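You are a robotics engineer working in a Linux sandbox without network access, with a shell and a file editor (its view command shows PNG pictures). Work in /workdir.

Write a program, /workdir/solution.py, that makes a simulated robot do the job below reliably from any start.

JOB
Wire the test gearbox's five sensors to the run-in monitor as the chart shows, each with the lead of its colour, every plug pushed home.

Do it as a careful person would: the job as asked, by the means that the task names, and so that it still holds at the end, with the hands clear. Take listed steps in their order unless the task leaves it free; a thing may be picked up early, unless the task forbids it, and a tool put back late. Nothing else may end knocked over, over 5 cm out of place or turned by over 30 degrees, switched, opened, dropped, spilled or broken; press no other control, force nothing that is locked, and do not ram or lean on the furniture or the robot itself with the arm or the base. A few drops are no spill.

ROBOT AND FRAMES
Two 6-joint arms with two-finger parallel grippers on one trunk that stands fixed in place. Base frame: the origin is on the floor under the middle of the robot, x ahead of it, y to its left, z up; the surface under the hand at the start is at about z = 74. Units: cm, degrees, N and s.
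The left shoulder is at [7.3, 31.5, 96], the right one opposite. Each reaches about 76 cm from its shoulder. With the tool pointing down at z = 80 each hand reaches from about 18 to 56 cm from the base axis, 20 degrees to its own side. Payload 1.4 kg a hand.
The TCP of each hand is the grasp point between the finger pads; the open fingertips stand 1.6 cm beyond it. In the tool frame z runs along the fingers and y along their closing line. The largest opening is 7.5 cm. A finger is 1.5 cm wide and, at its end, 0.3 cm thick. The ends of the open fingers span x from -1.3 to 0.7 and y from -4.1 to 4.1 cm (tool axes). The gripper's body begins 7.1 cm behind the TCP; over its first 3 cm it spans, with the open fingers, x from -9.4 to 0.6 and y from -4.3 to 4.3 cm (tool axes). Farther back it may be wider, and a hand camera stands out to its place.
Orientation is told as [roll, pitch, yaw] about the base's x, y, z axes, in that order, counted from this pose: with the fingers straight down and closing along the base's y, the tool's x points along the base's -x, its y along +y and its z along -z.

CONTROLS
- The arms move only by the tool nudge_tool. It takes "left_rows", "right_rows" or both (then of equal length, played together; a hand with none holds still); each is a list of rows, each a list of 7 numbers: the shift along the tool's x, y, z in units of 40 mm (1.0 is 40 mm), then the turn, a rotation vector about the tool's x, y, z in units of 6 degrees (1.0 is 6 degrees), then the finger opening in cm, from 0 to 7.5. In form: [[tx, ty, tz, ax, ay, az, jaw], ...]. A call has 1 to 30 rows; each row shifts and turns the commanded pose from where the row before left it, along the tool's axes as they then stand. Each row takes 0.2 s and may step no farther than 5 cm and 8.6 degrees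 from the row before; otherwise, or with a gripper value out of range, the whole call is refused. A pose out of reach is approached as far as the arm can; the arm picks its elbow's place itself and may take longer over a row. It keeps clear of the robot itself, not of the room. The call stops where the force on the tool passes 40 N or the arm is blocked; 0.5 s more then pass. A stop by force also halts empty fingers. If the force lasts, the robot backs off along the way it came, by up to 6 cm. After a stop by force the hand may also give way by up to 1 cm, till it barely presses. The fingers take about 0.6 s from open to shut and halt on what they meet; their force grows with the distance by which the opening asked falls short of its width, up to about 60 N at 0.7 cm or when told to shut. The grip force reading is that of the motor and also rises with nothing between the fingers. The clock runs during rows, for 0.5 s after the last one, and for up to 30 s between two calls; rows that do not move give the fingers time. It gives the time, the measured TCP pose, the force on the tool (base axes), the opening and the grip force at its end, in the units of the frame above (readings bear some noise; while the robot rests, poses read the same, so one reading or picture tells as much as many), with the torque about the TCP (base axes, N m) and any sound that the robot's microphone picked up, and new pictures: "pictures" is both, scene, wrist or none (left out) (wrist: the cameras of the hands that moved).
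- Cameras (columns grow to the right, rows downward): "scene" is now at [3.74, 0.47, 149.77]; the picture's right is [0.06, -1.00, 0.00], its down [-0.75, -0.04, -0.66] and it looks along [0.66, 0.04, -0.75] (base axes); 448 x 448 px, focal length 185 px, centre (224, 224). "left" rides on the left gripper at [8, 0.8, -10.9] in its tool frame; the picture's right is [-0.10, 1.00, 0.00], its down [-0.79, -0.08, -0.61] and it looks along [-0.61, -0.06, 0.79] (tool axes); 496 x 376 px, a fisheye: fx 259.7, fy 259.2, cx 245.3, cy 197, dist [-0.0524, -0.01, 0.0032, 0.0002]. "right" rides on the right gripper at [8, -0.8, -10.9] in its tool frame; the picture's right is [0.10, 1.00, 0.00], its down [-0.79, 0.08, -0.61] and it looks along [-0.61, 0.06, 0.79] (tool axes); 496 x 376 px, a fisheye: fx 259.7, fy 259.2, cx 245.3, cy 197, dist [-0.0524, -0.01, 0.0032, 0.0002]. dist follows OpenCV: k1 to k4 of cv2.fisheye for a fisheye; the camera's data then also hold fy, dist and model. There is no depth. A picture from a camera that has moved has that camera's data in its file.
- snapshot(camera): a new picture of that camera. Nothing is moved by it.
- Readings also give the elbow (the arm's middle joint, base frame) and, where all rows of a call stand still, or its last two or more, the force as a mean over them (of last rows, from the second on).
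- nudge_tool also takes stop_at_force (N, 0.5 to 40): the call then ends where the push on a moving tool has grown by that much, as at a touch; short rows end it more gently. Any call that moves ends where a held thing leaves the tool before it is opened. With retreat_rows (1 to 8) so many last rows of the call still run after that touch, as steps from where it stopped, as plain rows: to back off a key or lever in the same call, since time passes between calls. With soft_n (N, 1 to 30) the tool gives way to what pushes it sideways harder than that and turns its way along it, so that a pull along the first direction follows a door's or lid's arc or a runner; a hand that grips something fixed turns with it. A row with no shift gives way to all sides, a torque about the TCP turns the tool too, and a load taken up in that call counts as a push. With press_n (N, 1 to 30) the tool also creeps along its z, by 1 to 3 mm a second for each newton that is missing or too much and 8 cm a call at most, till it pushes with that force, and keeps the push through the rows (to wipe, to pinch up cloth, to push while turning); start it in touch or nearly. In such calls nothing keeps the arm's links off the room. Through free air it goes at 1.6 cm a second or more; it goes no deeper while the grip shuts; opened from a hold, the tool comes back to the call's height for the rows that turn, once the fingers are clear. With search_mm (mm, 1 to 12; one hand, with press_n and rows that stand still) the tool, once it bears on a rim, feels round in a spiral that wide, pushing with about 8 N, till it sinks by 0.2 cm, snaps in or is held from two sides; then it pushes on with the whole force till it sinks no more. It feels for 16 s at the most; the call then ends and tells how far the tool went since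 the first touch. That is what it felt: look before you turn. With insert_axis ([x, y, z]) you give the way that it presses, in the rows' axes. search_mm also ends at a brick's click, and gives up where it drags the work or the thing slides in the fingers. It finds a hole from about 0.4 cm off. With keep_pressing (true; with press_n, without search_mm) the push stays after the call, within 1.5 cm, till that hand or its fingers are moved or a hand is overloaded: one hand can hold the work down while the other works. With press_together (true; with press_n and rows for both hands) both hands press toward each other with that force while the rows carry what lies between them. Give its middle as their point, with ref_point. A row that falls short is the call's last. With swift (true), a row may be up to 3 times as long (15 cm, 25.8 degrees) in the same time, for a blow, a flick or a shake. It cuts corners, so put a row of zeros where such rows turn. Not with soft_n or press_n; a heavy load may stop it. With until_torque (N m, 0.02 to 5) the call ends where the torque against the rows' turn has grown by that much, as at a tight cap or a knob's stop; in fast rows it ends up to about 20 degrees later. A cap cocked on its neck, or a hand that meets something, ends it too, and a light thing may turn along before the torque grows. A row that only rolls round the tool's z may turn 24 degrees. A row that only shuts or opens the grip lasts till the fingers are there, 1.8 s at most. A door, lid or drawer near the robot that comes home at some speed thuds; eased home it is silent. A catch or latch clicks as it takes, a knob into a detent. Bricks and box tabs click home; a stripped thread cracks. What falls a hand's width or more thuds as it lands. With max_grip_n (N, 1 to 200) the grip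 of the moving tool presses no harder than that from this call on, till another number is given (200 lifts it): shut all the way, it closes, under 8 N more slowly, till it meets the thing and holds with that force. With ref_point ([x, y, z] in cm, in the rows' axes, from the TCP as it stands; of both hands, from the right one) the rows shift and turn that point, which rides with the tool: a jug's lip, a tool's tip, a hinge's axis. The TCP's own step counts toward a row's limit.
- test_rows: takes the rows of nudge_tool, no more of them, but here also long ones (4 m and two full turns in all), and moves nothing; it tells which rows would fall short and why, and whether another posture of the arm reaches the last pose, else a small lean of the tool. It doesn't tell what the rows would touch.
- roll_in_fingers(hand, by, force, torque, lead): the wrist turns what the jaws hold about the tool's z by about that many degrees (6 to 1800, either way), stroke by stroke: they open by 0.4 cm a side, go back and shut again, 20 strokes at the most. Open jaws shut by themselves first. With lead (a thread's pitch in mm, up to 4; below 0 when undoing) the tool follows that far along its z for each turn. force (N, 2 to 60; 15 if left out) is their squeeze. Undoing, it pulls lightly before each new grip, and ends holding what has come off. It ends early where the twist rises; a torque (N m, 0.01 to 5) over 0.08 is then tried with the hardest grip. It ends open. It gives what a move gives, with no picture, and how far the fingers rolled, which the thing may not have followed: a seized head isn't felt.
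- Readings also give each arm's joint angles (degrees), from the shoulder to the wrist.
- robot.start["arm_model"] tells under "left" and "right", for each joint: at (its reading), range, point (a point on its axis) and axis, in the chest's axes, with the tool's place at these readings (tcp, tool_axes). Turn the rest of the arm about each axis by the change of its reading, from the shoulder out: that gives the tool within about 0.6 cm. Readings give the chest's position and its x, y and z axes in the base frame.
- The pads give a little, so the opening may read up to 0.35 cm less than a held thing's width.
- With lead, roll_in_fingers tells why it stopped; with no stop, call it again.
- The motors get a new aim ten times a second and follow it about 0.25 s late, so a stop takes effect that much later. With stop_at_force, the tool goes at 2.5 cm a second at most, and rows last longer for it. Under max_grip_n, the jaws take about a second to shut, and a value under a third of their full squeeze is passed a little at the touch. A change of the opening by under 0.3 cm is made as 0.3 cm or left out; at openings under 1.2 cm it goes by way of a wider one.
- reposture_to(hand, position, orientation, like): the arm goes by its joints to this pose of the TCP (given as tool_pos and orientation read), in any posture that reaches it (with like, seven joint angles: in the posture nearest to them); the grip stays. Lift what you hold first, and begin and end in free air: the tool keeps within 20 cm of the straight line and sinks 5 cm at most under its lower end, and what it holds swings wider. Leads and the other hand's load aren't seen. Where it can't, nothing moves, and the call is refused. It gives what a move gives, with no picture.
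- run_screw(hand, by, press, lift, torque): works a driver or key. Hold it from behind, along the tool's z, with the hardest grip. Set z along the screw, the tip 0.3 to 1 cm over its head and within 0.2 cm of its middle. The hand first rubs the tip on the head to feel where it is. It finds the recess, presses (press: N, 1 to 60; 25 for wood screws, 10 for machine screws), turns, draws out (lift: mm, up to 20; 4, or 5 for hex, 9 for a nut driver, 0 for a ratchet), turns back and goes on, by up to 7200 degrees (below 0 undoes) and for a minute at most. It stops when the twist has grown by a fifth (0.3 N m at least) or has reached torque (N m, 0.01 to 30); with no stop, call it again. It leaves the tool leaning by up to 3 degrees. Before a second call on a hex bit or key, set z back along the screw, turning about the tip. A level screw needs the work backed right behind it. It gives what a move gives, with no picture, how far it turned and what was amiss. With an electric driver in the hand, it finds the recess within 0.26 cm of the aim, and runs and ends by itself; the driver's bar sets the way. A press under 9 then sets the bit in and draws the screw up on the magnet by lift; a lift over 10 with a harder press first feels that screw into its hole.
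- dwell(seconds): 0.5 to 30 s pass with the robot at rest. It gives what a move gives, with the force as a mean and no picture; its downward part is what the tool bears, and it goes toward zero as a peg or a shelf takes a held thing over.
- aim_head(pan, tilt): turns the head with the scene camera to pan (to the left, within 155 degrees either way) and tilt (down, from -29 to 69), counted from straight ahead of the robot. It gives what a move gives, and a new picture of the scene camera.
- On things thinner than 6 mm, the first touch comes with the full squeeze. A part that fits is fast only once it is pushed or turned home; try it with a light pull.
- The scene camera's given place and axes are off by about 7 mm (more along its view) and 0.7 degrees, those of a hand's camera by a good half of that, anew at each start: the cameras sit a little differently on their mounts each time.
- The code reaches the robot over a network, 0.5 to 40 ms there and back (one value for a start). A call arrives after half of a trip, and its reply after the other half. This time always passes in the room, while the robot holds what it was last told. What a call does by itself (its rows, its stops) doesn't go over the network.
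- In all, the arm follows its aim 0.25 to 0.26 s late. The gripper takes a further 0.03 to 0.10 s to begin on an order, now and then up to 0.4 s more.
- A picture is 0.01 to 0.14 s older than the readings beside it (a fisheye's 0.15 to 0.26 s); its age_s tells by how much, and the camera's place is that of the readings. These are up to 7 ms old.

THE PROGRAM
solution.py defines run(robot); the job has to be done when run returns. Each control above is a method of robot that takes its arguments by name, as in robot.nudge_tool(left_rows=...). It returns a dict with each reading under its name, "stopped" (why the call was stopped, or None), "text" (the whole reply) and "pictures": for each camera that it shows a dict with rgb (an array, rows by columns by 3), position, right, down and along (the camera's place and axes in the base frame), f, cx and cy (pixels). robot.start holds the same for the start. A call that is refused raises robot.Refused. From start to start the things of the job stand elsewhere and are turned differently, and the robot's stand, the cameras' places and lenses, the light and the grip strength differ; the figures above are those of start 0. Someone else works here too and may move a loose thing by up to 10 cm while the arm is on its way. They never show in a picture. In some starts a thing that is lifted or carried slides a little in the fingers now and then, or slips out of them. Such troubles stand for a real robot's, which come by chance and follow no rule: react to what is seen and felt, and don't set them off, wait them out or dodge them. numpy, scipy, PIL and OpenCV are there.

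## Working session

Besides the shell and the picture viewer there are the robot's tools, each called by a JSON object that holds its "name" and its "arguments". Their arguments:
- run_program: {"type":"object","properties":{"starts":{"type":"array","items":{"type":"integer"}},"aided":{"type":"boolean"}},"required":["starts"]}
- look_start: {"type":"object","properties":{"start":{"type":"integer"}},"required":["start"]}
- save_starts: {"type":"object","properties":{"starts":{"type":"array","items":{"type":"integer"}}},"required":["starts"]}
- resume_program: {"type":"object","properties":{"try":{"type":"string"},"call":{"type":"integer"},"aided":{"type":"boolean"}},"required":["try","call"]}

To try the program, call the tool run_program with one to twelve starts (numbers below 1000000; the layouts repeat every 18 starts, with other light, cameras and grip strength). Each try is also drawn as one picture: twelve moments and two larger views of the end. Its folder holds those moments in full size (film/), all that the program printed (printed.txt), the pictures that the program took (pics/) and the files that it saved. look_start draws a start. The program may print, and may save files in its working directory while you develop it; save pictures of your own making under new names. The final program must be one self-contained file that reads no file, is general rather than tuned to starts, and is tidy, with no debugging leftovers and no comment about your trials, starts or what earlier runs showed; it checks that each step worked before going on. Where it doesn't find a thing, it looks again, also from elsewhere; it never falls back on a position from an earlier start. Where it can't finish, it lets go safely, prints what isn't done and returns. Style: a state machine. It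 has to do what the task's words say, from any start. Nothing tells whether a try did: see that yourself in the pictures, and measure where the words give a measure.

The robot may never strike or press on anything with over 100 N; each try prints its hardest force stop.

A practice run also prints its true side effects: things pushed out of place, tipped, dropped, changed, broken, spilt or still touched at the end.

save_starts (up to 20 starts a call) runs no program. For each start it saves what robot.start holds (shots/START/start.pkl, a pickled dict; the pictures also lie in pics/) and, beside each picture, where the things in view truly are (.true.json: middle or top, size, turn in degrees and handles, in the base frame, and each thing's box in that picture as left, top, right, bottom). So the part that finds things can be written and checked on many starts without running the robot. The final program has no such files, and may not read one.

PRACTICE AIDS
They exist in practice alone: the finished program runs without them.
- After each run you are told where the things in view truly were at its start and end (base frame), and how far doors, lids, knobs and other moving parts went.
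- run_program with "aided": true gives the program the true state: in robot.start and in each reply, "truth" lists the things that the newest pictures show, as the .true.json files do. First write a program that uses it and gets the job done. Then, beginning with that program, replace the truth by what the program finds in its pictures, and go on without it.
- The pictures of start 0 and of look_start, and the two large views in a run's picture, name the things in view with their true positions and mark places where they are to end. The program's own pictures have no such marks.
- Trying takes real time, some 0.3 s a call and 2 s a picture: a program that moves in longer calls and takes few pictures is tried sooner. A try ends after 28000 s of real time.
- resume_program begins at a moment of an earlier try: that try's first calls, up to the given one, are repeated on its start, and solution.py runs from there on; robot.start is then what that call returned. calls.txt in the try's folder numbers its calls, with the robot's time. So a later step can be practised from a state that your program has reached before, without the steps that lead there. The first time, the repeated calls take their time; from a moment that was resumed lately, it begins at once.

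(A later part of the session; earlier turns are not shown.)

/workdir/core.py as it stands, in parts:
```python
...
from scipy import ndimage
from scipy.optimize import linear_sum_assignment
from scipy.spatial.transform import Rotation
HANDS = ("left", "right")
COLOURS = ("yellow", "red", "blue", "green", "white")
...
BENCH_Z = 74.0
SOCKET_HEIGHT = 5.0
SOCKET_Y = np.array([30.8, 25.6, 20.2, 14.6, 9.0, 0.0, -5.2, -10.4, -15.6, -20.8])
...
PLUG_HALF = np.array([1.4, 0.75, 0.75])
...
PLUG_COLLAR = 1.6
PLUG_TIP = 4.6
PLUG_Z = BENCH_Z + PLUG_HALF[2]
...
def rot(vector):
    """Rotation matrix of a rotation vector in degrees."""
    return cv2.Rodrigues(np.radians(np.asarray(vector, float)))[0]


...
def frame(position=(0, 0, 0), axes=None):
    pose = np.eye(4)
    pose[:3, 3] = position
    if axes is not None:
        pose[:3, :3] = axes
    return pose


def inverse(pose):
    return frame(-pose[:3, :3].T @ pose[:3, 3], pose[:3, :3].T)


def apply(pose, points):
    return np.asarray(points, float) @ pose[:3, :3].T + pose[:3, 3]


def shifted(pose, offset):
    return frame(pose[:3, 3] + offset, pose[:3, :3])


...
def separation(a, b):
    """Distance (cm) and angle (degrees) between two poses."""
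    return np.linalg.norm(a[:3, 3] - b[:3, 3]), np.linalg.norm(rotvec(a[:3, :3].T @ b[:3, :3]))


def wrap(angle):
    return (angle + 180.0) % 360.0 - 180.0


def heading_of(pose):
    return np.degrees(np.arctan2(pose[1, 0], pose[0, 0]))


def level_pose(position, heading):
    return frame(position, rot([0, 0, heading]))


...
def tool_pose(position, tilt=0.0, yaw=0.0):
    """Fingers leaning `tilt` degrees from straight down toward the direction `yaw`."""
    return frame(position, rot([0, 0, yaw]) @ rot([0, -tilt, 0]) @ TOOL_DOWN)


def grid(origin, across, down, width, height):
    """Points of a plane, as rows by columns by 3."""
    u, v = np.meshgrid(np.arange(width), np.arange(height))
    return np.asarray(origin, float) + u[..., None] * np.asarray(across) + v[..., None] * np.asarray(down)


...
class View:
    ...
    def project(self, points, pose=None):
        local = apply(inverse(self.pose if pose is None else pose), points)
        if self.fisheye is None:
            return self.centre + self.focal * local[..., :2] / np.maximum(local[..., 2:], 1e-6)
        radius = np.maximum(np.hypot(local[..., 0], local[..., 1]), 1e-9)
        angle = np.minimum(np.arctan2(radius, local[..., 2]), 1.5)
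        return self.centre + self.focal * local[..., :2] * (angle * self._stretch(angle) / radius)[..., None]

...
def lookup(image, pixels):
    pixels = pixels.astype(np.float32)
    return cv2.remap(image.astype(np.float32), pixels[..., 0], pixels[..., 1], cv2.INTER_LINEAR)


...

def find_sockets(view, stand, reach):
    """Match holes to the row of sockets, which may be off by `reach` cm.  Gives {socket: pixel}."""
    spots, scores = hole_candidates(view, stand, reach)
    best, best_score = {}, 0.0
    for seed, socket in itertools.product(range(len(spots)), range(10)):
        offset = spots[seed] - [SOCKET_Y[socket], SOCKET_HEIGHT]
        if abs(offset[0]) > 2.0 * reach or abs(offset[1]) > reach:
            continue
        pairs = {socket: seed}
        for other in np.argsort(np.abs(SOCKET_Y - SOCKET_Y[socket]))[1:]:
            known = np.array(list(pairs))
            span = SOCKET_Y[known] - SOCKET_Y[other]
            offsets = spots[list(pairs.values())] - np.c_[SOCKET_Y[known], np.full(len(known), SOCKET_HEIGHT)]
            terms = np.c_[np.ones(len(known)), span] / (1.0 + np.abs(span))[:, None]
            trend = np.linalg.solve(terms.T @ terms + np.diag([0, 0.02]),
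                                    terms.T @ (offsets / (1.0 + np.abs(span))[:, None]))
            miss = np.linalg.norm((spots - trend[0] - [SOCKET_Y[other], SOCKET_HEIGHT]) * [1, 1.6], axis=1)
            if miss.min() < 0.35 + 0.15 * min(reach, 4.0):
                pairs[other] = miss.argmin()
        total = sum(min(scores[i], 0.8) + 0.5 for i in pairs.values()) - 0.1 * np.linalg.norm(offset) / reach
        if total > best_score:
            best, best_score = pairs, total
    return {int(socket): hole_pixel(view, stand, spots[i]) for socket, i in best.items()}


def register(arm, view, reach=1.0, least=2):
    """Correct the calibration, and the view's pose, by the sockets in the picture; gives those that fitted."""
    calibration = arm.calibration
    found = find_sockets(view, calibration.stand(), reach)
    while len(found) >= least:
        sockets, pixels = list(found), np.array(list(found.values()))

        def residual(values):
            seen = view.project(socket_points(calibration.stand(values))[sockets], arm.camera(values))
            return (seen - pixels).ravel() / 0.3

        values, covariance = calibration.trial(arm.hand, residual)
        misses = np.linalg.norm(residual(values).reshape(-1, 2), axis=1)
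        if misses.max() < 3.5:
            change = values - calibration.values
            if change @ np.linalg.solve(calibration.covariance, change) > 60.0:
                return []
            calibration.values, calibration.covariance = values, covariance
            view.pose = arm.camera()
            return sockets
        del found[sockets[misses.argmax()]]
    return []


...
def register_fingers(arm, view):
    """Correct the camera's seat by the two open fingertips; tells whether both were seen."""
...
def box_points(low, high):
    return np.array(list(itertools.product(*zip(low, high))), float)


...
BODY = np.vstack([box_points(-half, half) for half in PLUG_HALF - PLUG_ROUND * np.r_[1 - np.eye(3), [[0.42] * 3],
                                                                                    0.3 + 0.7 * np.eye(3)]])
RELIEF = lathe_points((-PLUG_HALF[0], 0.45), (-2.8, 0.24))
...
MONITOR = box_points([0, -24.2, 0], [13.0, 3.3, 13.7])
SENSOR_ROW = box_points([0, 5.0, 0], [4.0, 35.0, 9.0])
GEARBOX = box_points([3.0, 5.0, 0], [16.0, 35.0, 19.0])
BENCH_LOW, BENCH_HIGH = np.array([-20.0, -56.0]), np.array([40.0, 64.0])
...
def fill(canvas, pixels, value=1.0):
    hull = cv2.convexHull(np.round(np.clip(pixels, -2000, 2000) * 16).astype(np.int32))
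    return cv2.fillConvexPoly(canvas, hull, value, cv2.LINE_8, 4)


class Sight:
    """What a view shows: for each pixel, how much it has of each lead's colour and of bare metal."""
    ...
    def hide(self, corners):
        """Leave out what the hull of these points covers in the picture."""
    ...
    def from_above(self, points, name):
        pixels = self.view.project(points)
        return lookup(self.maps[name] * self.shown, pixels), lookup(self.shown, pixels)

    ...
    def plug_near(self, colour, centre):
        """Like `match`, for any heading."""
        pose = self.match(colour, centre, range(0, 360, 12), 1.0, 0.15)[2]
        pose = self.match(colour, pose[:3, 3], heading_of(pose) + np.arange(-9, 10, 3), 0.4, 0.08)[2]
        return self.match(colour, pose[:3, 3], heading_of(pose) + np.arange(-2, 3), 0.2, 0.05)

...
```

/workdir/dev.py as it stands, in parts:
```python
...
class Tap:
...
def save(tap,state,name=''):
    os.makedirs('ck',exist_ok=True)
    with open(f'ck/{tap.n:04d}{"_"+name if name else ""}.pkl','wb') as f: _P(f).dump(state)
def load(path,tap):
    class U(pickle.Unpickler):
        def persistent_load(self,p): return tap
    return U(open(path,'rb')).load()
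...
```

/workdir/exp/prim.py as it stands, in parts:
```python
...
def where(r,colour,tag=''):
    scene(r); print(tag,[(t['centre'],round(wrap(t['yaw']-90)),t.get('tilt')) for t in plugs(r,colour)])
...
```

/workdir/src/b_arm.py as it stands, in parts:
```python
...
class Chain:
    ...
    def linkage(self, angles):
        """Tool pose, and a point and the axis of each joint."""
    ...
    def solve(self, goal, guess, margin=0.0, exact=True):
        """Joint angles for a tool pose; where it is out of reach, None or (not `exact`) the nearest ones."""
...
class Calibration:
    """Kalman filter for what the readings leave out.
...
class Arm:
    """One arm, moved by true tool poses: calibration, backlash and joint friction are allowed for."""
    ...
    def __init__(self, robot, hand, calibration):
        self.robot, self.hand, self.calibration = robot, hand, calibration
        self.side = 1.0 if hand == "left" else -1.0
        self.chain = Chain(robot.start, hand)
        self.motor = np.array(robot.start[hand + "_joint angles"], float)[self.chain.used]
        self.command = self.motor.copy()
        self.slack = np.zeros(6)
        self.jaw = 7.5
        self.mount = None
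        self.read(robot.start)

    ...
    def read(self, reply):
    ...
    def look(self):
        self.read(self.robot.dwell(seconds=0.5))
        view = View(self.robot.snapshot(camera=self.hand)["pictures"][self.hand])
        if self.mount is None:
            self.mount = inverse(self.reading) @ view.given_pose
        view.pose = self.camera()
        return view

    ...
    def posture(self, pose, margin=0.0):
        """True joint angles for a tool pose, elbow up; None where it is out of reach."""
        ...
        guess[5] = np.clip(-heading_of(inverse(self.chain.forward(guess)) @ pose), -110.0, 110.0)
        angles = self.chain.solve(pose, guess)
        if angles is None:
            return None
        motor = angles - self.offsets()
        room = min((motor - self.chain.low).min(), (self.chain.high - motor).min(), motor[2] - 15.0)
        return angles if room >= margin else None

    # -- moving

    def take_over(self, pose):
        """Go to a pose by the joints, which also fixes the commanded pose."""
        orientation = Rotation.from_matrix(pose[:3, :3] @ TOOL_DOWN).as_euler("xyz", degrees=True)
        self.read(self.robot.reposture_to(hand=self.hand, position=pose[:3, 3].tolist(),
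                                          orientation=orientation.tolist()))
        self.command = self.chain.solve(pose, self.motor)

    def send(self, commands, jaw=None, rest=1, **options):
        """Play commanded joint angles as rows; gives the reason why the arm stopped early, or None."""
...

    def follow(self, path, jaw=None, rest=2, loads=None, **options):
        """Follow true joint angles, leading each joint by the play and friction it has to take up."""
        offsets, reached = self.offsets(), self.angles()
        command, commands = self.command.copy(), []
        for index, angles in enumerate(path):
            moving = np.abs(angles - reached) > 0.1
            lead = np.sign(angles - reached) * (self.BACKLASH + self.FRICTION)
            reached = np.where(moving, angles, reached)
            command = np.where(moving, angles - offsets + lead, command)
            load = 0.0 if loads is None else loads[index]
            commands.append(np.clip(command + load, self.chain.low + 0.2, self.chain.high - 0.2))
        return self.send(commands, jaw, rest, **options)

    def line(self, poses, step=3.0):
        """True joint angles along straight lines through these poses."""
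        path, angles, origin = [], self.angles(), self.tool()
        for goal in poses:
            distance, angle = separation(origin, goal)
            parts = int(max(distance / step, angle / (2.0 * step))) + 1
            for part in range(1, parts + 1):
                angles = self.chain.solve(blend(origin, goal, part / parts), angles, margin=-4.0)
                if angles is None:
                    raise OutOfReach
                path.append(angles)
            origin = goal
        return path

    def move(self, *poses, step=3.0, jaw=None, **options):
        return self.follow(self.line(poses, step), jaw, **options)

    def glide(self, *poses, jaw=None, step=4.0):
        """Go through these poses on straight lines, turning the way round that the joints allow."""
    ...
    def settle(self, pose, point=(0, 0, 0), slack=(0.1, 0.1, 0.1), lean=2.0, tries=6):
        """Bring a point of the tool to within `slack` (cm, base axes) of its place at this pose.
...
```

```bash
cd /workdir; python3 - <<'E'
s=open('src/b_arm.py').read()
s=s.replace("""        self.slack = np.zeros(6)
        self.jaw = 7.5""","""        self.slack = np.zeros(6)
        self.load = np.zeros(6)
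        self.jaw = 7.5""")
s=s.replace("""                self.command = self.motor.copy()
                return reply["stopped"]""","""                self.command, self.load = self.motor.copy(), np.zeros(6)
                return reply["stopped"]""")
a=s.index('    def follow('); b=s.index('    def line(')
s=s[:a]+'''    def strain(self, angles, point, force):
        """How far the joints give (degrees) when a point of the tool pushes with this force."""
        pose, points, axes = self.chain.linkage(angles)
        return self.COMPLIANCE * np.sum(axes * np.cross(apply(pose, point) - points, force), axis=1) / 100.0

    def follow(self, path, jaw=None, rest=2, loads=None, **options):
        """Follow true joint angles, leading each joint by its play, its friction and the load it is to bear."""
        offsets, reached = self.offsets(), self.angles()
        command, commands = self.command - self.load, []
        for index, angles in enumerate(path):
            moving = np.abs(angles - reached) > 0.1
            lead = np.sign(angles - reached) * (self.BACKLASH + self.FRICTION)
            reached = np.where(moving, angles, reached)
            command = np.where(moving, angles - offsets + lead, command)
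            self.load = np.zeros(6) if loads is None else loads[index]
            commands.append(np.clip(command + self.load, self.chain.low + 0.2, self.chain.high - 0.2))
        return self.send(commands, jaw, rest, **options)

'''+s[b:]
s=s.replace('''    # -- moving
''','''    def bearing(self, position):
        """The direction from the shoulder to a place."""
        way = np.asarray(position)[:2] - self.chain.points[0, :2]
        return np.degrees(np.arctan2(way[1], way[0]))

    def facing(self, position, tilt, turn=0.0):
        """A tool pose whose fingers lean away from the shoulder, or `turn` degrees to the left of that."""
        return tool_pose(position, tilt, self.bearing(position) + turn)

    # -- moving
''')
open('src/b_arm.py','w').write(s)

s=open('src/c_stand.py').read()
s=s.replace('def find_sockets(view, stand, reach):','def find_sockets(view, stand, reach, among):')
s=s.replace('itertools.product(range(len(spots)), range(10))','itertools.product(range(len(spots)), among)')
s=s.replace('for other in np.argsort(np.abs(SOCKET_Y - SOCKET_Y[socket]))[1:]:','for other in sorted(among, key=lambda other: abs(SOCKET_Y[other] - SOCKET_Y[socket]))[1:]:')
s=s.replace('def register(arm, view, reach=1.0, least=2):','def register(arm, view, reach=1.0, least=2, among=range(10)):')
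s=s.replace('find_sockets(view, calibration.stand(), reach)','find_sockets(view, calibration.stand(), reach, among)')
open('src/c_stand.py','w').write(s)

s=open('src/d_plugs.py').read()
s+='''

def fit_outline(sights, colour, place, spread):
    """Fit a plug's outline to close views.

    `place` turns values that lie within about `spread` of zero into the plug's pose.  Gives the best
    pose, and the share of its outline's area in the last view that has the plug's colour.
    """
    zoom, spread, patches = 3, np.asarray(spread, float), []
    for sight in sights:
        pixels = sight.view.project(apply(place(0 * spread), np.vstack([BODY, RELIEF])))
        low = np.floor(pixels.min(0)) - 24
        width, height = (zoom * np.minimum(np.ceil(pixels.max(0)) + 24 - low, 160)).astype(int)
        own = lookup(sight.maps["metal" if colour == "white" else colour],
                     grid(low, [1 / zoom, 0], [0, 1 / zoom], width, height))
        patches.append((sight.view, low, 2 * own - 1))

    def covered(values):
        pose = place(values)
        for view, low, signed in patches:
            canvas = np.zeros(signed.shape, np.uint8)
            for part in (BODY, RELIEF):
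                fill(canvas, (view.project(apply(pose, part)) - low) * zoom, 1)
            yield signed[canvas > 0]

    def score(values):
        return sum(part.sum() for part in covered(values)) / zoom ** 2 - 3.0 * np.sum((values / spread) ** 2)

    values = minimize(lambda v: -score(v * spread), 0 * spread, method="Nelder-Mead",
                      options={"initial_simplex": np.vstack([np.eye(len(spread)), -0.3 + 0 * spread]),
                               "xatol": 0.03, "fatol": 0.3, "maxfev": 300}).x * spread
    last = list(covered(values))[-1]
    return place(values), (1 + last.sum() / max(len(last), 1)) / 2 * (len(last) > 0)
'''
open('src/d_plugs.py','w').write(s)
s=open('src/a_geom.py').read()
s=s.replace("from scipy.optimize import linear_sum_assignment","from scipy.optimize import linear_sum_assignment, minimize")
open('src/a_geom.py','w').write(s)
E
cat > src/e_bench.py <<'E'


# ---------------------------------------------------------------- what lies where, and where the hand fits

GRIP_TILT = 45.0
GRIP_Z = BENCH_Z + 1.6
YAW_RANGE = 85.0


def outline_points(corners, count=5):
    pairs = np.array(list(itertools.combinations(np.asarray(corners, float), 2)))
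    shares = np.linspace(0, 1, count)[:, None, None]
    return (pairs[:, 0] * shares + pairs[:, 1] * (1 - shares)).reshape(-1, 3)


HAND_POINTS = np.vstack([
    outline_points([*box_points([0.5, -2.2, 1.55], [0.6, 2.2, 1.55]), *box_points([-9.4, -4.3, -7.1], [0.6, 4.3, -7.1])]),
    outline_points(box_points([-9.4, -5.0, -10.1], [0.6, 5.0, -7.1])),
    outline_points(box_points([-7.8, -3.5, -22.0], [-0.8, 3.5, -10.1])),
    box_points([6.7, -2.1, -12.2], [9.3, 2.1, -9.6])])


def grip_pose(plug, forward, mismatch=0.0):
    """The tool's pose on a lying plug, with the pin away from the hand (forward) or toward it."""
    yaw = heading_of(plug) + mismatch + (0.0 if forward else 180.0)
    position = plug[:3, 3] - rot([0, 0, yaw]) @ [0.75 if forward else 0.2, 0, 0] + [0, 0, GRIP_Z - PLUG_Z]
    return tool_pose(position, GRIP_TILT, yaw)


def hover_pose(grip):
    return shifted(grip, np.array([0, 0, 7.0]) + 2.0 * np.r_[grip[:2, 0], 0])


HELD_FORWARD = inverse(grip_pose(np.eye(4), True))


class Bench:
    """The loose plugs as last seen, the filled sockets, and a map of the leads on the bench."""

    CELL = 0.5

    def __init__(self, calibration):
        self.calibration = calibration
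        self.loose = {colour: [] for colour in COLOURS}
        self.filled = {}
        width, height = ((BENCH_HIGH - BENCH_LOW) / self.CELL).astype(int)
        self.cells = grid([*BENCH_LOW, 0.4], [self.CELL, 0, 0], [0, self.CELL, 0], width, height)
        self.leads = {colour: np.zeros((height, width), np.float32) for colour in COLOURS}

    @property
    def stand(self):
        return self.calibration.stand()

    def empty_sockets(self):
        return [socket for socket in range(10) if socket not in self.filled]

    def seated_pose(self, socket, depth=0.0, roll=0.0):
        """A plug in line with a socket, `depth` cm beyond home."""
        return self.stand @ frame([depth - PLUG_COLLAR, SOCKET_Y[socket], SOCKET_HEIGHT], rot([roll, 0, 0]))

    def solids(self):
        plugs = [box_points([-4.5, SOCKET_Y[socket] - 0.9, 4.1], [0, SOCKET_Y[socket] + 0.9, 5.9])
                 for socket in self.filled]
        return [MONITOR, SENSOR_ROW, GEARBOX, *plugs]

    def clearance(self, tool):
        """The distance between the hand and the nearest solid thing."""
        points = apply(inverse(self.stand) @ tool, HAND_POINTS)
        return min(np.maximum(box.min(0) - points, points - box.max(0)).max(1).min() for box in self.solids())

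    def note(self, sight, colours):
        """Take in what a view shows of the leads, and of the plugs of these colours."""
        for box in self.solids():
            sight.hide(apply(self.stand, box))
        points = apply(self.stand, self.cells)
        rays = points - sight.view.pose[:3, 3]
        distance = np.linalg.norm(rays, axis=-1)
        near = (distance < 42.0) & (-rays[..., 2] > 0.45 * distance)
        for colour in COLOURS:
            own, shown = sight.from_above(points, colour)
            self.leads[colour] = np.where(near & (shown > 0.8), own, self.leads[colour])
        found = {}
        for colour in colours:
            found[colour] = [pose for fit, _, pose in sight.plugs(colour, self.stand) if fit > 0.58][:2]
        return found

    def clutter(self, colour, pose, along, across):
        """The area (square cm) of other leads within a soft-edged patch round a pose."""
        local = apply(inverse(pose) @ self.stand, self.cells)
        weight = np.exp(-(local[..., 0] / along) ** 4 - (local[..., 1] / across) ** 2)
        return sum((weight * self.leads[other]).sum() for other in COLOURS if other != colour) * self.CELL ** 2

    def on_top(self, point, margin):
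        local = apply(inverse(self.stand), point)[:2]
        return bool(np.all(local > BENCH_LOW + margin) and np.all(local < BENCH_HIGH - margin))

    def plan_grip(self, arm, plug, forward, most=24.0):
        """The tool's pose for taking a plug and how much it is turned against the plug; None if there is none."""
        for mismatch in sorted(np.arange(-most, most + 1, 6.0), key=abs):
            grip = grip_pose(plug, forward, mismatch)
            if abs(wrap(heading_of(grip) + 180.0 - arm.bearing(grip[:3, 3]))) > YAW_RANGE + 15.0:
                continue
            if all(self.clearance(pose) > 0.3 and arm.posture(pose, 2.0) is not None
                   for pose in (grip, hover_pose(grip))):
                return grip, abs(mismatch)
        return None

    def plan_roll(self, arm, socket):
        """How far a plug is to be rolled for the arm to push it into a socket; None if it is out of reach."""
        for roll in (0.0, 10.0, 20.0, 30.0, 36.0):
            poses = [self.seated_pose(socket, depth, -arm.side * roll) @ inverse(HELD_FORWARD) for depth in (1.5, -7.0)]
            if all(arm.posture(pose, 4.0) is not None for pose in poses):
                return -arm.side * roll
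        return None

    def plan_spot(self, colour, carrier, taker, sockets=(None,)):
        """Where to lay a dangling plug so that `taker` can grip it forward while the lead runs to one of `sockets`.

        Gives the cost, the plug's pose and the socket; None if there is no such place.
        """
        options = []
        for x, y, way in itertools.product((-12.0, -9.0, -6.0), np.arange(-48.0, 57.0, 2.0), (1.0, -1.0)):
            spot = self.stand @ level_pose([x, y, PLUG_HALF[2]], np.degrees(np.arctan2(25.0 * way, x + 14.0)))
            spare = YAW_RANGE - abs(wrap(heading_of(spot) - taker.bearing(spot[:3, 3])))
            if spare < 0.0 or (x > -7.0 and -30.0 < y < 41.0):
                continue
            cost = 0.5 * self.clutter(colour, spot, 6.0, 4.0) + (max(0.0, 40.0 - spare) / 15.0) ** 2
            cost += 0.5 * (x < -11.0) + max(0.0, y - 52.0, -44.0 - y) / 3.0
            cost += sum(3.0 * np.exp(-((way * (y - SOCKET_Y[socket]) - 4.0) / 11.0) ** 4) for socket in self.filled)
            for socket in sockets:
                if socket is None:
                    reach = -carrier.side * 18.0 if way == carrier.side else carrier.side * 52.0
                    length = way * (spot[1, 3] - reach)
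                    options.append((cost + (max(0.0, 46.0 - length) / 7.0) ** 2, spot, socket))
                else:
                    length = way * (y - SOCKET_Y[socket])
                    options.append((cost + (max(0.0, 38.0 - length) / 8.0) ** 2 + max(0.0, length - 44.0) ** 2 / 9.0,
                                    spot, socket))
        for cost, spot, socket in sorted(options, key=lambda option: option[0])[:120]:
            if (carrier.posture(hang_pose(carrier, spot[:3, 3], True), 2.0) is not None
                    and all(self.plan_grip(taker, shifted(spot, offset), True, 0.0) is not None
                            for offset in ([2.0, 0, 0], 3.0 * spot[:3, 0]))):
                return cost, spot, socket
        return None


def hang_pose(arm, place, forward, lower=0.0):
    """The tool's pose when the far plug of the lead that it holds dangles over `place`, or `lower` cm below that."""
    height = (BENCH_Z + 71.0 if forward else BENCH_Z + 63.0) - lower
    tilt = np.interp(height - BENCH_Z, [25.0, 45.0, 63.0, 71.0], [45.0, 68.0, 100.0, 118.0])
    offset = rot([0, 0, arm.bearing(place)]) @ [1.5 if forward else -6.0, 0, 0]
    return arm.facing([place[0] + offset[0], place[1] + offset[1], height], tilt)
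E
cat > src/g_job.py <<'E'


# ---------------------------------------------------------------- the job

class Job:
    """A state machine: each state is a method that does one step, checks it and names the next state."""

    def __init__(self, robot):
        self.robot = robot
        self.calibration = Calibration()
        self.arms = [Arm(robot, hand, self.calibration) for hand in HANDS]
        self.bench = Bench(self.calibration)
        self.chart = {}
        self.colour = None
        self.arm = self.arms[0]
        self.state = "read_chart"

    def step(self):
        self.state = getattr(self, self.state)()

    def log(self, *words):
        pass

    # -- helpers

    def use(self, arm):
        """Make this arm the working one, with the other out of its way."""
        if arm is not self.arm:
            self.rest(self.arm)
        self.arm = arm

    def rise(self, arm, jaw=None):
        """Waypoints that take the hand straight up to the height at which it travels."""
        tool = arm.tool()
        up = shifted(tool, [0, 0, max(0.0, BENCH_Z + 11.0 - tool[2, 3])])
        return [up] if up[2, 3] > tool[2, 3] + 0.5 and arm.posture(up) is not None else []

    def rest(self, arm):
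        arm.glide(*self.rise(arm), arm.facing([27.0, arm.side * 44.0, BENCH_Z + 22.0], 20.0))

    def survey(self, arm, y, colours, x=-14.0):
        """Look down at a stretch of the bench; gives the plugs of these colours that are seen."""
        place = apply(self.bench.stand, [x, y, 17.0])
        tilt = next((t for t in (10.0, 20.0, 30.0, 40.0) if arm.posture(arm.facing(place, t), 2.0) is not None), None)
        if tilt is None:
            return {colour: [] for colour in colours}
        arm.glide(*self.rise(arm), tool_pose(place, tilt, 0.0) if tilt < 25.0 else arm.facing(place, tilt), jaw=1.5)
        found = self.bench.note(Sight(arm.look()), colours)
        self.log("survey", y, found)
        return found

    def wirer(self, colour):
        """The arm that is to plug in a lead: the one beside it, if that reaches both sockets."""
        plugs = self.bench.loose[colour]
        side = np.mean([plug[1, 3] for plug in plugs]) if plugs else 0.0
        for arm in sorted(self.arms, key=lambda arm: -arm.side * side):
            if all(self.bench.plan_roll(arm, socket) is not None for socket in self.open_sockets(colour)):
                return arm
        return None

    def open_sockets(self, colour):
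        return [socket for socket in self.chart[colour] if socket not in self.bench.filled]

    # -- states

    def read_chart(self):
        self.chart = {"yellow": (0, 7), "red": (1, 6), "blue": (2, 8), "green": (3, 5), "white": (4, 9)}
        self.calibration.values[-3:] = [48.5, 0, 0]
        for arm in self.arms:
            arm.take_over(tool_pose([33.0, arm.side * 38.0, 93.0], 20.0))
        return "calibrate"

    def calibrate(self):
        for arm in self.arms:
            seen = 0
            for x, y, z, tilt, yaw in ((38, 16, 87, 55, 0), (40, 2, 84, 55, 0), (38, 20, 88, 55, -40),
                                       (36, 8, 88, 50, 20), (40, 26, 84, 55, 0)):
                arm.glide(tool_pose([x, arm.side * y, z], tilt, arm.side * yaw))
                least = 7 if not seen and arm is self.arms[0] else 3
                seen += bool(register(arm, arm.look(), 1.0 if seen else 4.5, least))
            for y in (22.0, 12.0, 30.0):
                arm.glide(tool_pose([34.0, arm.side * y, 84.0]))
                if register_fingers(arm, arm.look()):
                    break
            self.log("calibrated", arm.hand, seen, y, self.calibration.values[-3:])
            for y in ((34.0, 52.0) if arm.side > 0 else (-24.0, -42.0)):
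                for colour, plugs in self.survey(arm, y, COLOURS).items():
                    self.merge(colour, plugs)
            self.rest(arm)
        return "choose_lead"

    def merge(self, colour, plugs):
        old = [p for p in self.bench.loose[colour] if all(separation(p, q)[0] > 2.2 for q in plugs)]
        self.bench.loose[colour] = (plugs + old)[:len(self.open_sockets(colour))]

    def choose_lead(self):
        """Next comes a lead that has to change hands, else the one with the best place to lay it out."""
        options = []
        for colour in COLOURS:
            if self.open_sockets(colour):
                arm, plugs = self.wirer(colour), self.bench.loose[colour]
                plan = self.bench.plan_spot(colour, arm, arm, self.open_sockets(colour))
                passes = bool(plugs) and plugs[0][1, 3] * arm.side < -10.0
                options.append(((plan[0] if plan else 50.0) - 100.0 * passes + 20.0 * (not plugs), colour))
        if not options:
            return "finish"
        self.colour = min(options)[1]
        self.hand_for_lead = self.wirer(self.colour)
        self.expected = [plug[:3, 3] for plug in self.bench.loose[self.colour]]
        self.log("lead", self.colour, self.hand_for_lead.hand, options)
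        return "find_plug"

    def find_plug(self):
        """Look for the lead's loose plugs, first where they should be, and choose one and a grip for it."""
        colour, wirer = self.colour, self.hand_for_lead
        expected = [apply(inverse(self.bench.stand), place)[1] for place in self.expected]
        places = [np.clip(y + 5.0 * np.sign(20.0 - abs(y)) * np.sign(y), -44.0, 52.0) for y in expected[:1]]
        places += sorted((52.0, 36.0, 20.0, 4.0, -12.0, -28.0, -44.0), key=lambda y: abs(y - (expected + [0.0])[0]))
        self.bench.loose[colour] = []
        for y in places:
            self.use(wirer if y * wirer.side > -14.0 else self.arms[wirer.side > 0])
            self.merge(colour, self.survey(self.arm, y, [colour])[colour])
            options = []
            for plug, arm, forward in itertools.product(self.bench.loose[colour], self.arms, (True, False)):
                plan = self.bench.plan_grip(arm, plug, forward)
                if plan:
                    cost = plan[1] / 12.0 + self.bench.clutter(colour, plug, 2.5, 2.0)
                    cost += max(0.0, 3.0 - self.bench.clearance(plan[0])) / 2.0 + 2.0 * (arm is not self.arm)
                    options.append((cost + 10.0 * (not forward or arm is not wirer), plug, arm, forward))
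            if options:
                _, self.plug, arm, self.forward = min(options, key=lambda option: option[0])
                others = [p[:3, 3] for p in self.bench.loose[colour] if p is not self.plug]
                others += [p for p in self.expected[1:]] + [self.plug[:3, 3]]
                self.partner = others[0]
                self.use(arm)
                return "take_plug"
        return "finish"

    def take_plug(self):
        arm, colour, plug = self.arm, self.colour, self.plug
        for _ in range(3):
            plan = self.bench.plan_grip(arm, plug, self.forward, 30.0)
            if plan is None:
                return "find_plug"
            jaw = 3.4 + 0.03 * plan[1]
            hover = hover_pose(plan[0])
            arm.glide(shifted(hover, [0, 0, 3.0]), hover, jaw=jaw)
            above = Sight(arm.look())
            fit, _, seen = above.plug_near(colour, plug[:3, 3])
            self.log("hover", seen, fit, plan[1])
            if fit < 0.45:
                return "find_plug"
            distance, angle = separation(seen, plug)
            plug = seen
            if distance < 1.5 and angle < 15.0:
                break
        plan = self.bench.plan_grip(arm, plug, self.forward, 30.0)
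        if plan is None:
            return "find_plug"
        grip = plan[0]
        arm.move(shifted(grip, [0, 0, 2.5]), shifted(grip, [0, 0, 0.7]), step=1.5)
        low = Sight(arm.look())
        plug, share = fit_outline([above, low], colour, lambda v: plug @ frame(v[:3], rot([0, 0, v[3]])),
                                  [0.4, 0.3, 0.3, 3.0])
        self.log("low", plug, share)
        grip = grip_pose(plug, self.forward, wrap(heading_of(grip) - heading_of(grip_pose(plug, self.forward))))
        arm.move(grip)
        arm.settle(grip, slack=(0.15, 0.15, 0.08), lean=2.5, tries=3)
        before = arm.tool()
        arm.grip(0.0)
        self.held = inverse(before) @ plug
        if self.forward:
            self.held = frame([self.held[0, 3], 0.0, self.held[2, 3]], HELD_FORWARD[:3, :3])
            self.held[:3, :3] = rot([0, np.degrees(np.arcsin((before @ self.held)[2, 0])), 0]) @ self.held[:3, :3]
        self.log("gripped", arm.width, before[:3, 3] - grip[:3, 3], apply(HELD_FORWARD.copy(), [0, 0, 0]), self.held[:3, 3])
        arm.look()
        if not 1.2 < arm.width < 1.7:
            arm.grip(3.4)
            return "find_plug"
        if len(self.open_sockets(colour)) == 2:
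            return "lay_out"
        self.socket = self.open_sockets(colour)[0]
        return "aim"

    def lay_out(self):
        """Lift the lead till its other plug dangles, and lay that where it can be gripped forward."""
        arm, colour, forward, wirer = self.arm, self.colour, self.forward, self.hand_for_lead
        ready = forward and arm is wirer
        _, spot, self.socket = self.bench.plan_spot(colour, arm, wirer, self.open_sockets(colour) if ready else (None,))
        self.log("spot", spot, self.socket)
        tool, place = arm.tool(), spot[:3, 3]
        over = np.array([np.clip(self.partner[0], 38.0, 46.0), arm.side * np.clip(arm.side * self.partner[1], 0.0, 54.0), 0])
        between = (over + tool[:3, 3]) / 2
        arm.glide(shifted(tool, [0, 0, 8.0]), arm.facing([*between[:2], BENCH_Z + 36.0], 55.0), hang_pose(arm, over, forward))
        self.log("hung")
        arm.glide(hang_pose(arm, place, forward), step=2.0)
        self.log("over spot")
        way = np.sign(spot[1, 0])
        end_y = self.bench.seated_pose(self.socket)[1, 3] if ready else arm.side * np.clip(arm.side * (place[1] - way * 48.0), -18.0, 52.0)
        strip = apply(self.bench.stand, [-13.0, 0, 0])[0]
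        length = abs(end_y - place[1])
        poses = [hang_pose(arm, place, forward, 5.0)]
        for along, lower in ((12.0, 13.0), (25.0, 26.0)):
            poses.append(hang_pose(arm, place - spot[:3, 0] * min(along, length), forward, lower))
        arm.glide(*poses, step=2.5)
        self.log("laid")
        self.expected = [place]
        if ready:
            return "aim"
        end = np.array([strip, end_y, BENCH_Z + 3.5])
        turn = np.clip(wrap(way * 90.0 + 180.0 * forward - arm.bearing(end)), -70.0, 70.0)
        for share in (1.0, 0.7, 0.4, 0.0):
            pose = arm.facing(end, GRIP_TILT, share * turn)
            if arm.posture(pose, 2.0) is not None and arm.posture(shifted(pose, [0, 0, 14.0]), 2.0) is not None and self.bench.clearance(pose) > 0.5:
                break
        arm.glide(shifted(pose, [0, 0, 14.0]), pose, step=3.0)
        arm.grip(4.0)
        self.expected.append(end)
        self.log("set down")
        return "find_plug"

    def aim(self):
        """Bring the pin before its socket and see the hole."""
        arm, bench, socket = self.arm, self.bench, self.socket
        self.roll = bench.plan_roll(arm, socket)
        tool = arm.tool()
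        view_pose = bench.seated_pose(socket, -7.0, self.roll) @ frame([0, 0, -1.0]) @ inverse(self.held)
        way = [shifted(tool, [0, 0, 9.0])] if tool[2, 3] < BENCH_Z + 8.0 else []
        above = shifted(view_pose, [-1.5, 0, 9.0])
        arm.glide(*way, *([above] if arm.posture(above) is not None else []), view_pose, step=3.0)
        view = arm.look()
        self.log("aim", register(arm, view, 1.0, 1, bench.empty_sockets()), arm.width)
        self.offset = np.zeros(3)
        self.tries = 0
        return "enter"

    def depth(self):
        """How far the held plug is beyond home."""
        return (inverse(self.bench.seated_pose(self.socket)) @ self.arm.tool() @ self.held)[0, 3]

    def press(self, depths, forces):
        """Go through these depths in line with the socket, pushing with these forces."""
        arm, path, loads = self.arm, [], []
        angles, axis = arm.angles(), self.bench.stand[:3, 0]
        for depth, force in zip(depths, forces):
            pose = shifted(self.bench.seated_pose(self.socket, depth, self.roll), self.offset) @ inverse(self.held)
            angles = arm.chain.solve(pose, angles, exact=False)
            path.append(angles)
            loads.append(arm.strain(angles, self.held[:3, 3], force * axis))
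        return arm.follow(path, loads=loads)

    def enter(self):
        arm = self.arm
        mouth = PLUG_COLLAR - PLUG_TIP
        pose = shifted(self.bench.seated_pose(self.socket, mouth - 0.6, self.roll), self.offset) @ inverse(self.held)
        tip = apply(self.held, [PLUG_TIP, 0, 0])
        arm.move(pose, step=1.5)
        arm.settle(pose, tip, slack=(0.3, 0.07, 0.07), lean=1.5)
        self.log("before", apply(arm.tool(), tip) - apply(pose, tip))
        self.press([mouth - 0.3, mouth, mouth + 0.3, mouth + 0.6, mouth + 0.9, mouth + 1.2], [0, 1, 3, 5, 7, 8])
        self.log("entered", self.depth() - mouth, apply(arm.tool(), tip) - apply(pose, tip), arm.force)
        if self.depth() - mouth > 0.65:
            return "push"
        self.press([mouth, mouth - 0.5, mouth - 1.0], [3, 0, 0])
        self.tries += 1
        offsets = [(0, 0.25), (0, -0.25), (0.25, 0), (-0.25, 0), (0, 0.5), (0, -0.5)]
        if self.tries > len(offsets):
            return "finish"
        self.offset = np.array([0, *offsets[self.tries - 1]])
        return "enter"

    def push(self):
        arm = self.arm
        start = self.depth()
        forces = [10, 14, 18, 22, 25, 28, 30, 30, 30, 30, 30, 24, 16, 8, 2, 0]
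        stopped = self.press(np.interp(range(16), [0, 6], [start, 0.0]), forces)
        self.log("pushed", self.depth(), stopped, arm.force)
        arm.grip(3.0)
        tool = arm.tool()
        arm.move(shifted(tool, [-0.5, 0, 2.5]), shifted(tool, [-2.0, 0, 8.0]), step=2.0)
        view = arm.look()
        self.bench.filled[self.socket] = self.colour
        self.log("released", register(arm, view, 1.0, 1, self.bench.empty_sockets()))
        return "find_plug" if self.open_sockets(self.colour) else "choose_lead"

    def finish(self):
        return None
E
./build.sh; cat > exp/drive.py <<'E'
from core import *
import core
from dev import *
def fmt(o):
    if isinstance(o,np.ndarray) and o.shape==(4,4): return f'<{o[0,3]:.1f},{o[1,3]:.1f},{o[2,3]:.2f},{heading_of(o):.0f}>'
    if isinstance(o,dict): return '{'+' '.join(f'{k}:{fmt(v)}' for k,v in o.items() if not(isinstance(v,list) and not v))+'}'
    if isinstance(o,(list,tuple)): return '['+','.join(fmt(v) for v in o)+']'
    if isinstance(o,(float,np.floating)): return f'{o:.2f}'
    return str(o)
FILM=os.path.exists('/workdir/FILM')
def log(self,*w):
    r=self.robot; s=f'{r.n} '+' '.join(fmt(x) for x in w)
    if FILM and w[0] in('hung','over spot','laid','set down','released','entered','aim'): r.snapshot(camera='scene')
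    if r.truth and self.colour and w[0] in ('hung','over spot','laid','set down','released','aim','entered','low'):
        s+='  T '+' '.join(f"{t['centre']}/{t['yaw']-90:.0f}/{t.get('tilt')}" for t in plugs(r,self.colour))
    print(s,flush=True)
Job.log=log
def drive(robot,ck=None,until=None):
    if ck: r=Tap(robot,int(os.path.basename(ck)[:4])); job=load('/workdir/runs/'+ck,r)
    else:
        r=Tap(robot); job=Job(r)
        if FILM: r.aim_head(pan=0,tilt=55)
    while job.state and not (until and until(job)):
        save(r,job,job.state); job.step()
    print('END',job.state,job.bench.filled)
E
touch FILM; cat > solution.py <<'E'
import sys; sys.path.insert(0,'/workdir'); sys.path.insert(0,'/workdir/exp')
from drive import *
def run(robot): drive(robot,until=lambda j: len(j.bench.filled)>=2)
E
```

```text
(no output)
```

{"name": "run_program", "arguments": {"starts": [0], "aided": true}}

```text
start 0: the program ran to its end; ended at 251 s after 164 calls; force stops 0; side effects: none; picture: runs/021_start0/film.png
truly, at the start (base frame, cm): yellow lead middle [55.6, -32.2, 74.3]; yellow plug middle [37.6, -28.8, 74.7], turned -81.0 degrees; yellow plug middle [38.4, -33.5, 74.7], turned -81.0 degrees; red lead middle [65.4, 47.9, 74.3]; red plug middle [47.8, 51.6, 74.7], turned -94.0 degrees; red plug middle [47.4, 46.8, 74.7], turned -94.0 degrees; blue lead middle [52.2, -49.5, 74.3]; blue plug middle [35.9, -41.8, 74.7], turned -108.0 degrees; blue plug middle [34.4, -46.4, 74.7], turned -108.0 degrees; green lead middle [52.2, 36.1, 74.3]; green plug middle [35.5, 40.1, 74.7], turned -109.0 degrees; green plug middle [33.9, 35.6, 74.7], turned -109.0 degrees; white lead middle [54.3, 56.7, 74.3]; white plug middle [36.5, 59.9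, 74.7], turned -92.0 degrees; white plug middle [36.3, 55.1, 74.7], turned -92.0 degrees
truly, at the end (base frame, cm): yellow lead middle [55.6, -32.2, 74.3]; yellow plug middle [37.6, -28.8, 74.7], turned -81.0 degrees; yellow plug middle [38.4, -33.5, 74.7], turned -81.0 degrees; red lead middle [65.4, 47.9, 74.3]; red plug middle [47.8, 51.6, 74.7], turned -94.0 degrees; red plug middle [47.4, 46.8, 74.7], turned -95.0 degrees; blue lead middle [52.2, -49.5, 74.3]; blue plug middle [35.9, -41.8, 74.7], turned -108.0 degrees; blue plug middle [34.4, -46.4, 74.7], turned -108.0 degrees; green lead middle [52.1, 36.1, 74.3]; green plug middle [35.3, 39.8, 74.7], turned -108.0 degrees; green plug middle [33.9, 35.6, 74.7], turned -110.0 degrees; white lead middle [38.6, -11.2, 76.3]; white plug middle [42.3, -22.2, 75.1], turned 148.0 degrees; white plug middle [48.0, 6.0, 79.0], turned -90.0 degrees
38.7,60.0,74.75,177>,<38.5,55.2,74.75,176>]}
46 calibrated right 5 22.00 [48.14 -3.34 -1.04]
49 survey -24.00 {yellow:[<38.7,-28.5,74.75,-170>,<39.5,-33.2,74.75,-171>] blue:[<35.1,-46.6,74.75,163>,<36.6,-42.2,74.75,162>]}
52 survey -42.00 {yellow:[<39.1,-34.0,74.75,-172>,<38.3,-29.4,74.75,-173>] blue:[<34.9,-47.5,74.75,161>,<36.4,-43.0,74.75,161>]}
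53 lead white left [[1.94,yellow],[0.09,red],[0.80,blue],[0.60,green],[0.09,white]]
56 survey 52.00 {white:[<38.6,59.9,74.75,176>,<38.4,55.1,74.75,176>]}
59 hover <38.9,60.2,74.75,176> 0.73 0.00
62 low <38.8,60.2,74.77,176> 0.71  T [36.5, 59.9, 74.7]/-182/90 [36.3, 55.1, 74.7]/-182/90
67 gripped 1.40 [0.06 0.07 0.12] [0.07 0.   1.13] [ 0.58 -0.09  0.79]
69 spot <39.2,0.8,74.75,-80> None
70 hung  T [32.5, 50.5, 134.4]/-143/36 [43.5, 60.1, 82.9]/42/4
72 over spot  T [34.2, 4.1, 133.6]/-221/37 [35.8, -5.1, 81.1]/-46/5
74 laid  T [26.6, 26.4, 109.7]/-188/75 [42.0, 6.1, 74.7]/-6/90
77 set down  T [34.1, 48.0, 74.7]/85/90 [43.6, 6.8, 74.7]/-263/90
81 survey 9.00 {white:[<43.7,7.7,74.75,-84>]}
84 hover <43.7,7.7,74.75,-84> 0.74 6.00
87 low <43.7,7.6,74.82,-83> 0.78  T [43.6, 6.8, 74.7]/-263/90
91 gripped 1.40 [-0.01  0.09  0.07] [0.07 0.   1.13] [0.04 0.   1.25]
93 spot <40.1,48.8,74.75,78> 4
95 hung  T [35.9, 52.4, 82.9]/54/23 [40.9, 51.2, 145.7]/-150/161
97 over spot  T [40.3, 51.7, 82.7]/49/22 [43.3, 50.9, 145.5]/-152/161
99 laid  T [35.6, 43.5, 75.0]/-50/80 [38.4, 23.4, 118.6]/-190/113
103 aim [4,3,5,2,6,1,7,0,8] 1.40  T [40.5, 6.2, 77.7]/-181/89
111 before [-0.33 -0.05  0.03]
112 entered 1.45 [2.05 0.15 0.25] [-8.   2.1 -1.2]  T [46.2, 6.0, 79.0]/-181/90
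114 pushed 0.09 None [-2.4  2.  -0.3]
118 released [3,2,1,5,0,6,7]  T [48.0, 6.0, 79.0]/-180/90
122 survey 47.02 {white:[<36.9,42.3,74.75,125>]}
125 hover <36.1,43.3,74.75,-56> 0.76 18.00
129 hover <36.8,41.8,74.75,122> 0.71 0.00
133 hover <36.2,43.3,74.75,-54> 0.74 18.00
137 low <36.5,42.6,75.07,-55> 0.71  T [35.7, 43.7, 74.8]/9/79
142 gripped 1.40 [-0.09  0.04 -0.08] [0.07 0.   1.13] [-0.05  0.    1.13]
148 aim [5,6,7,9] 1.37  T [37.6, -23.9, 77.3]/-44/105 [48.0, 6.0, 79.0]/-180/90
156 before [ 0.19 -0.   -0.1 ]
157 entered 1.85 [2.45 0.32 1.38] [-10.1   4.9   1.5]  T [43.5, -23.9, 79.4]/-39/104 [48.0, 6.0, 79.0]/-180/90
159 pushed -1.04 stopped in row 9 (left hand): the arm was blocked; the commanded pose is now the measured one [-6.5  5.  -0.1]
163 released [6,7,8]  T [42.3, -22.2, 75.1]/58/73 [48.0, 6.0, 79.0]/-180/90
END choose_lead {4: 'white', 9: 'white'}
```

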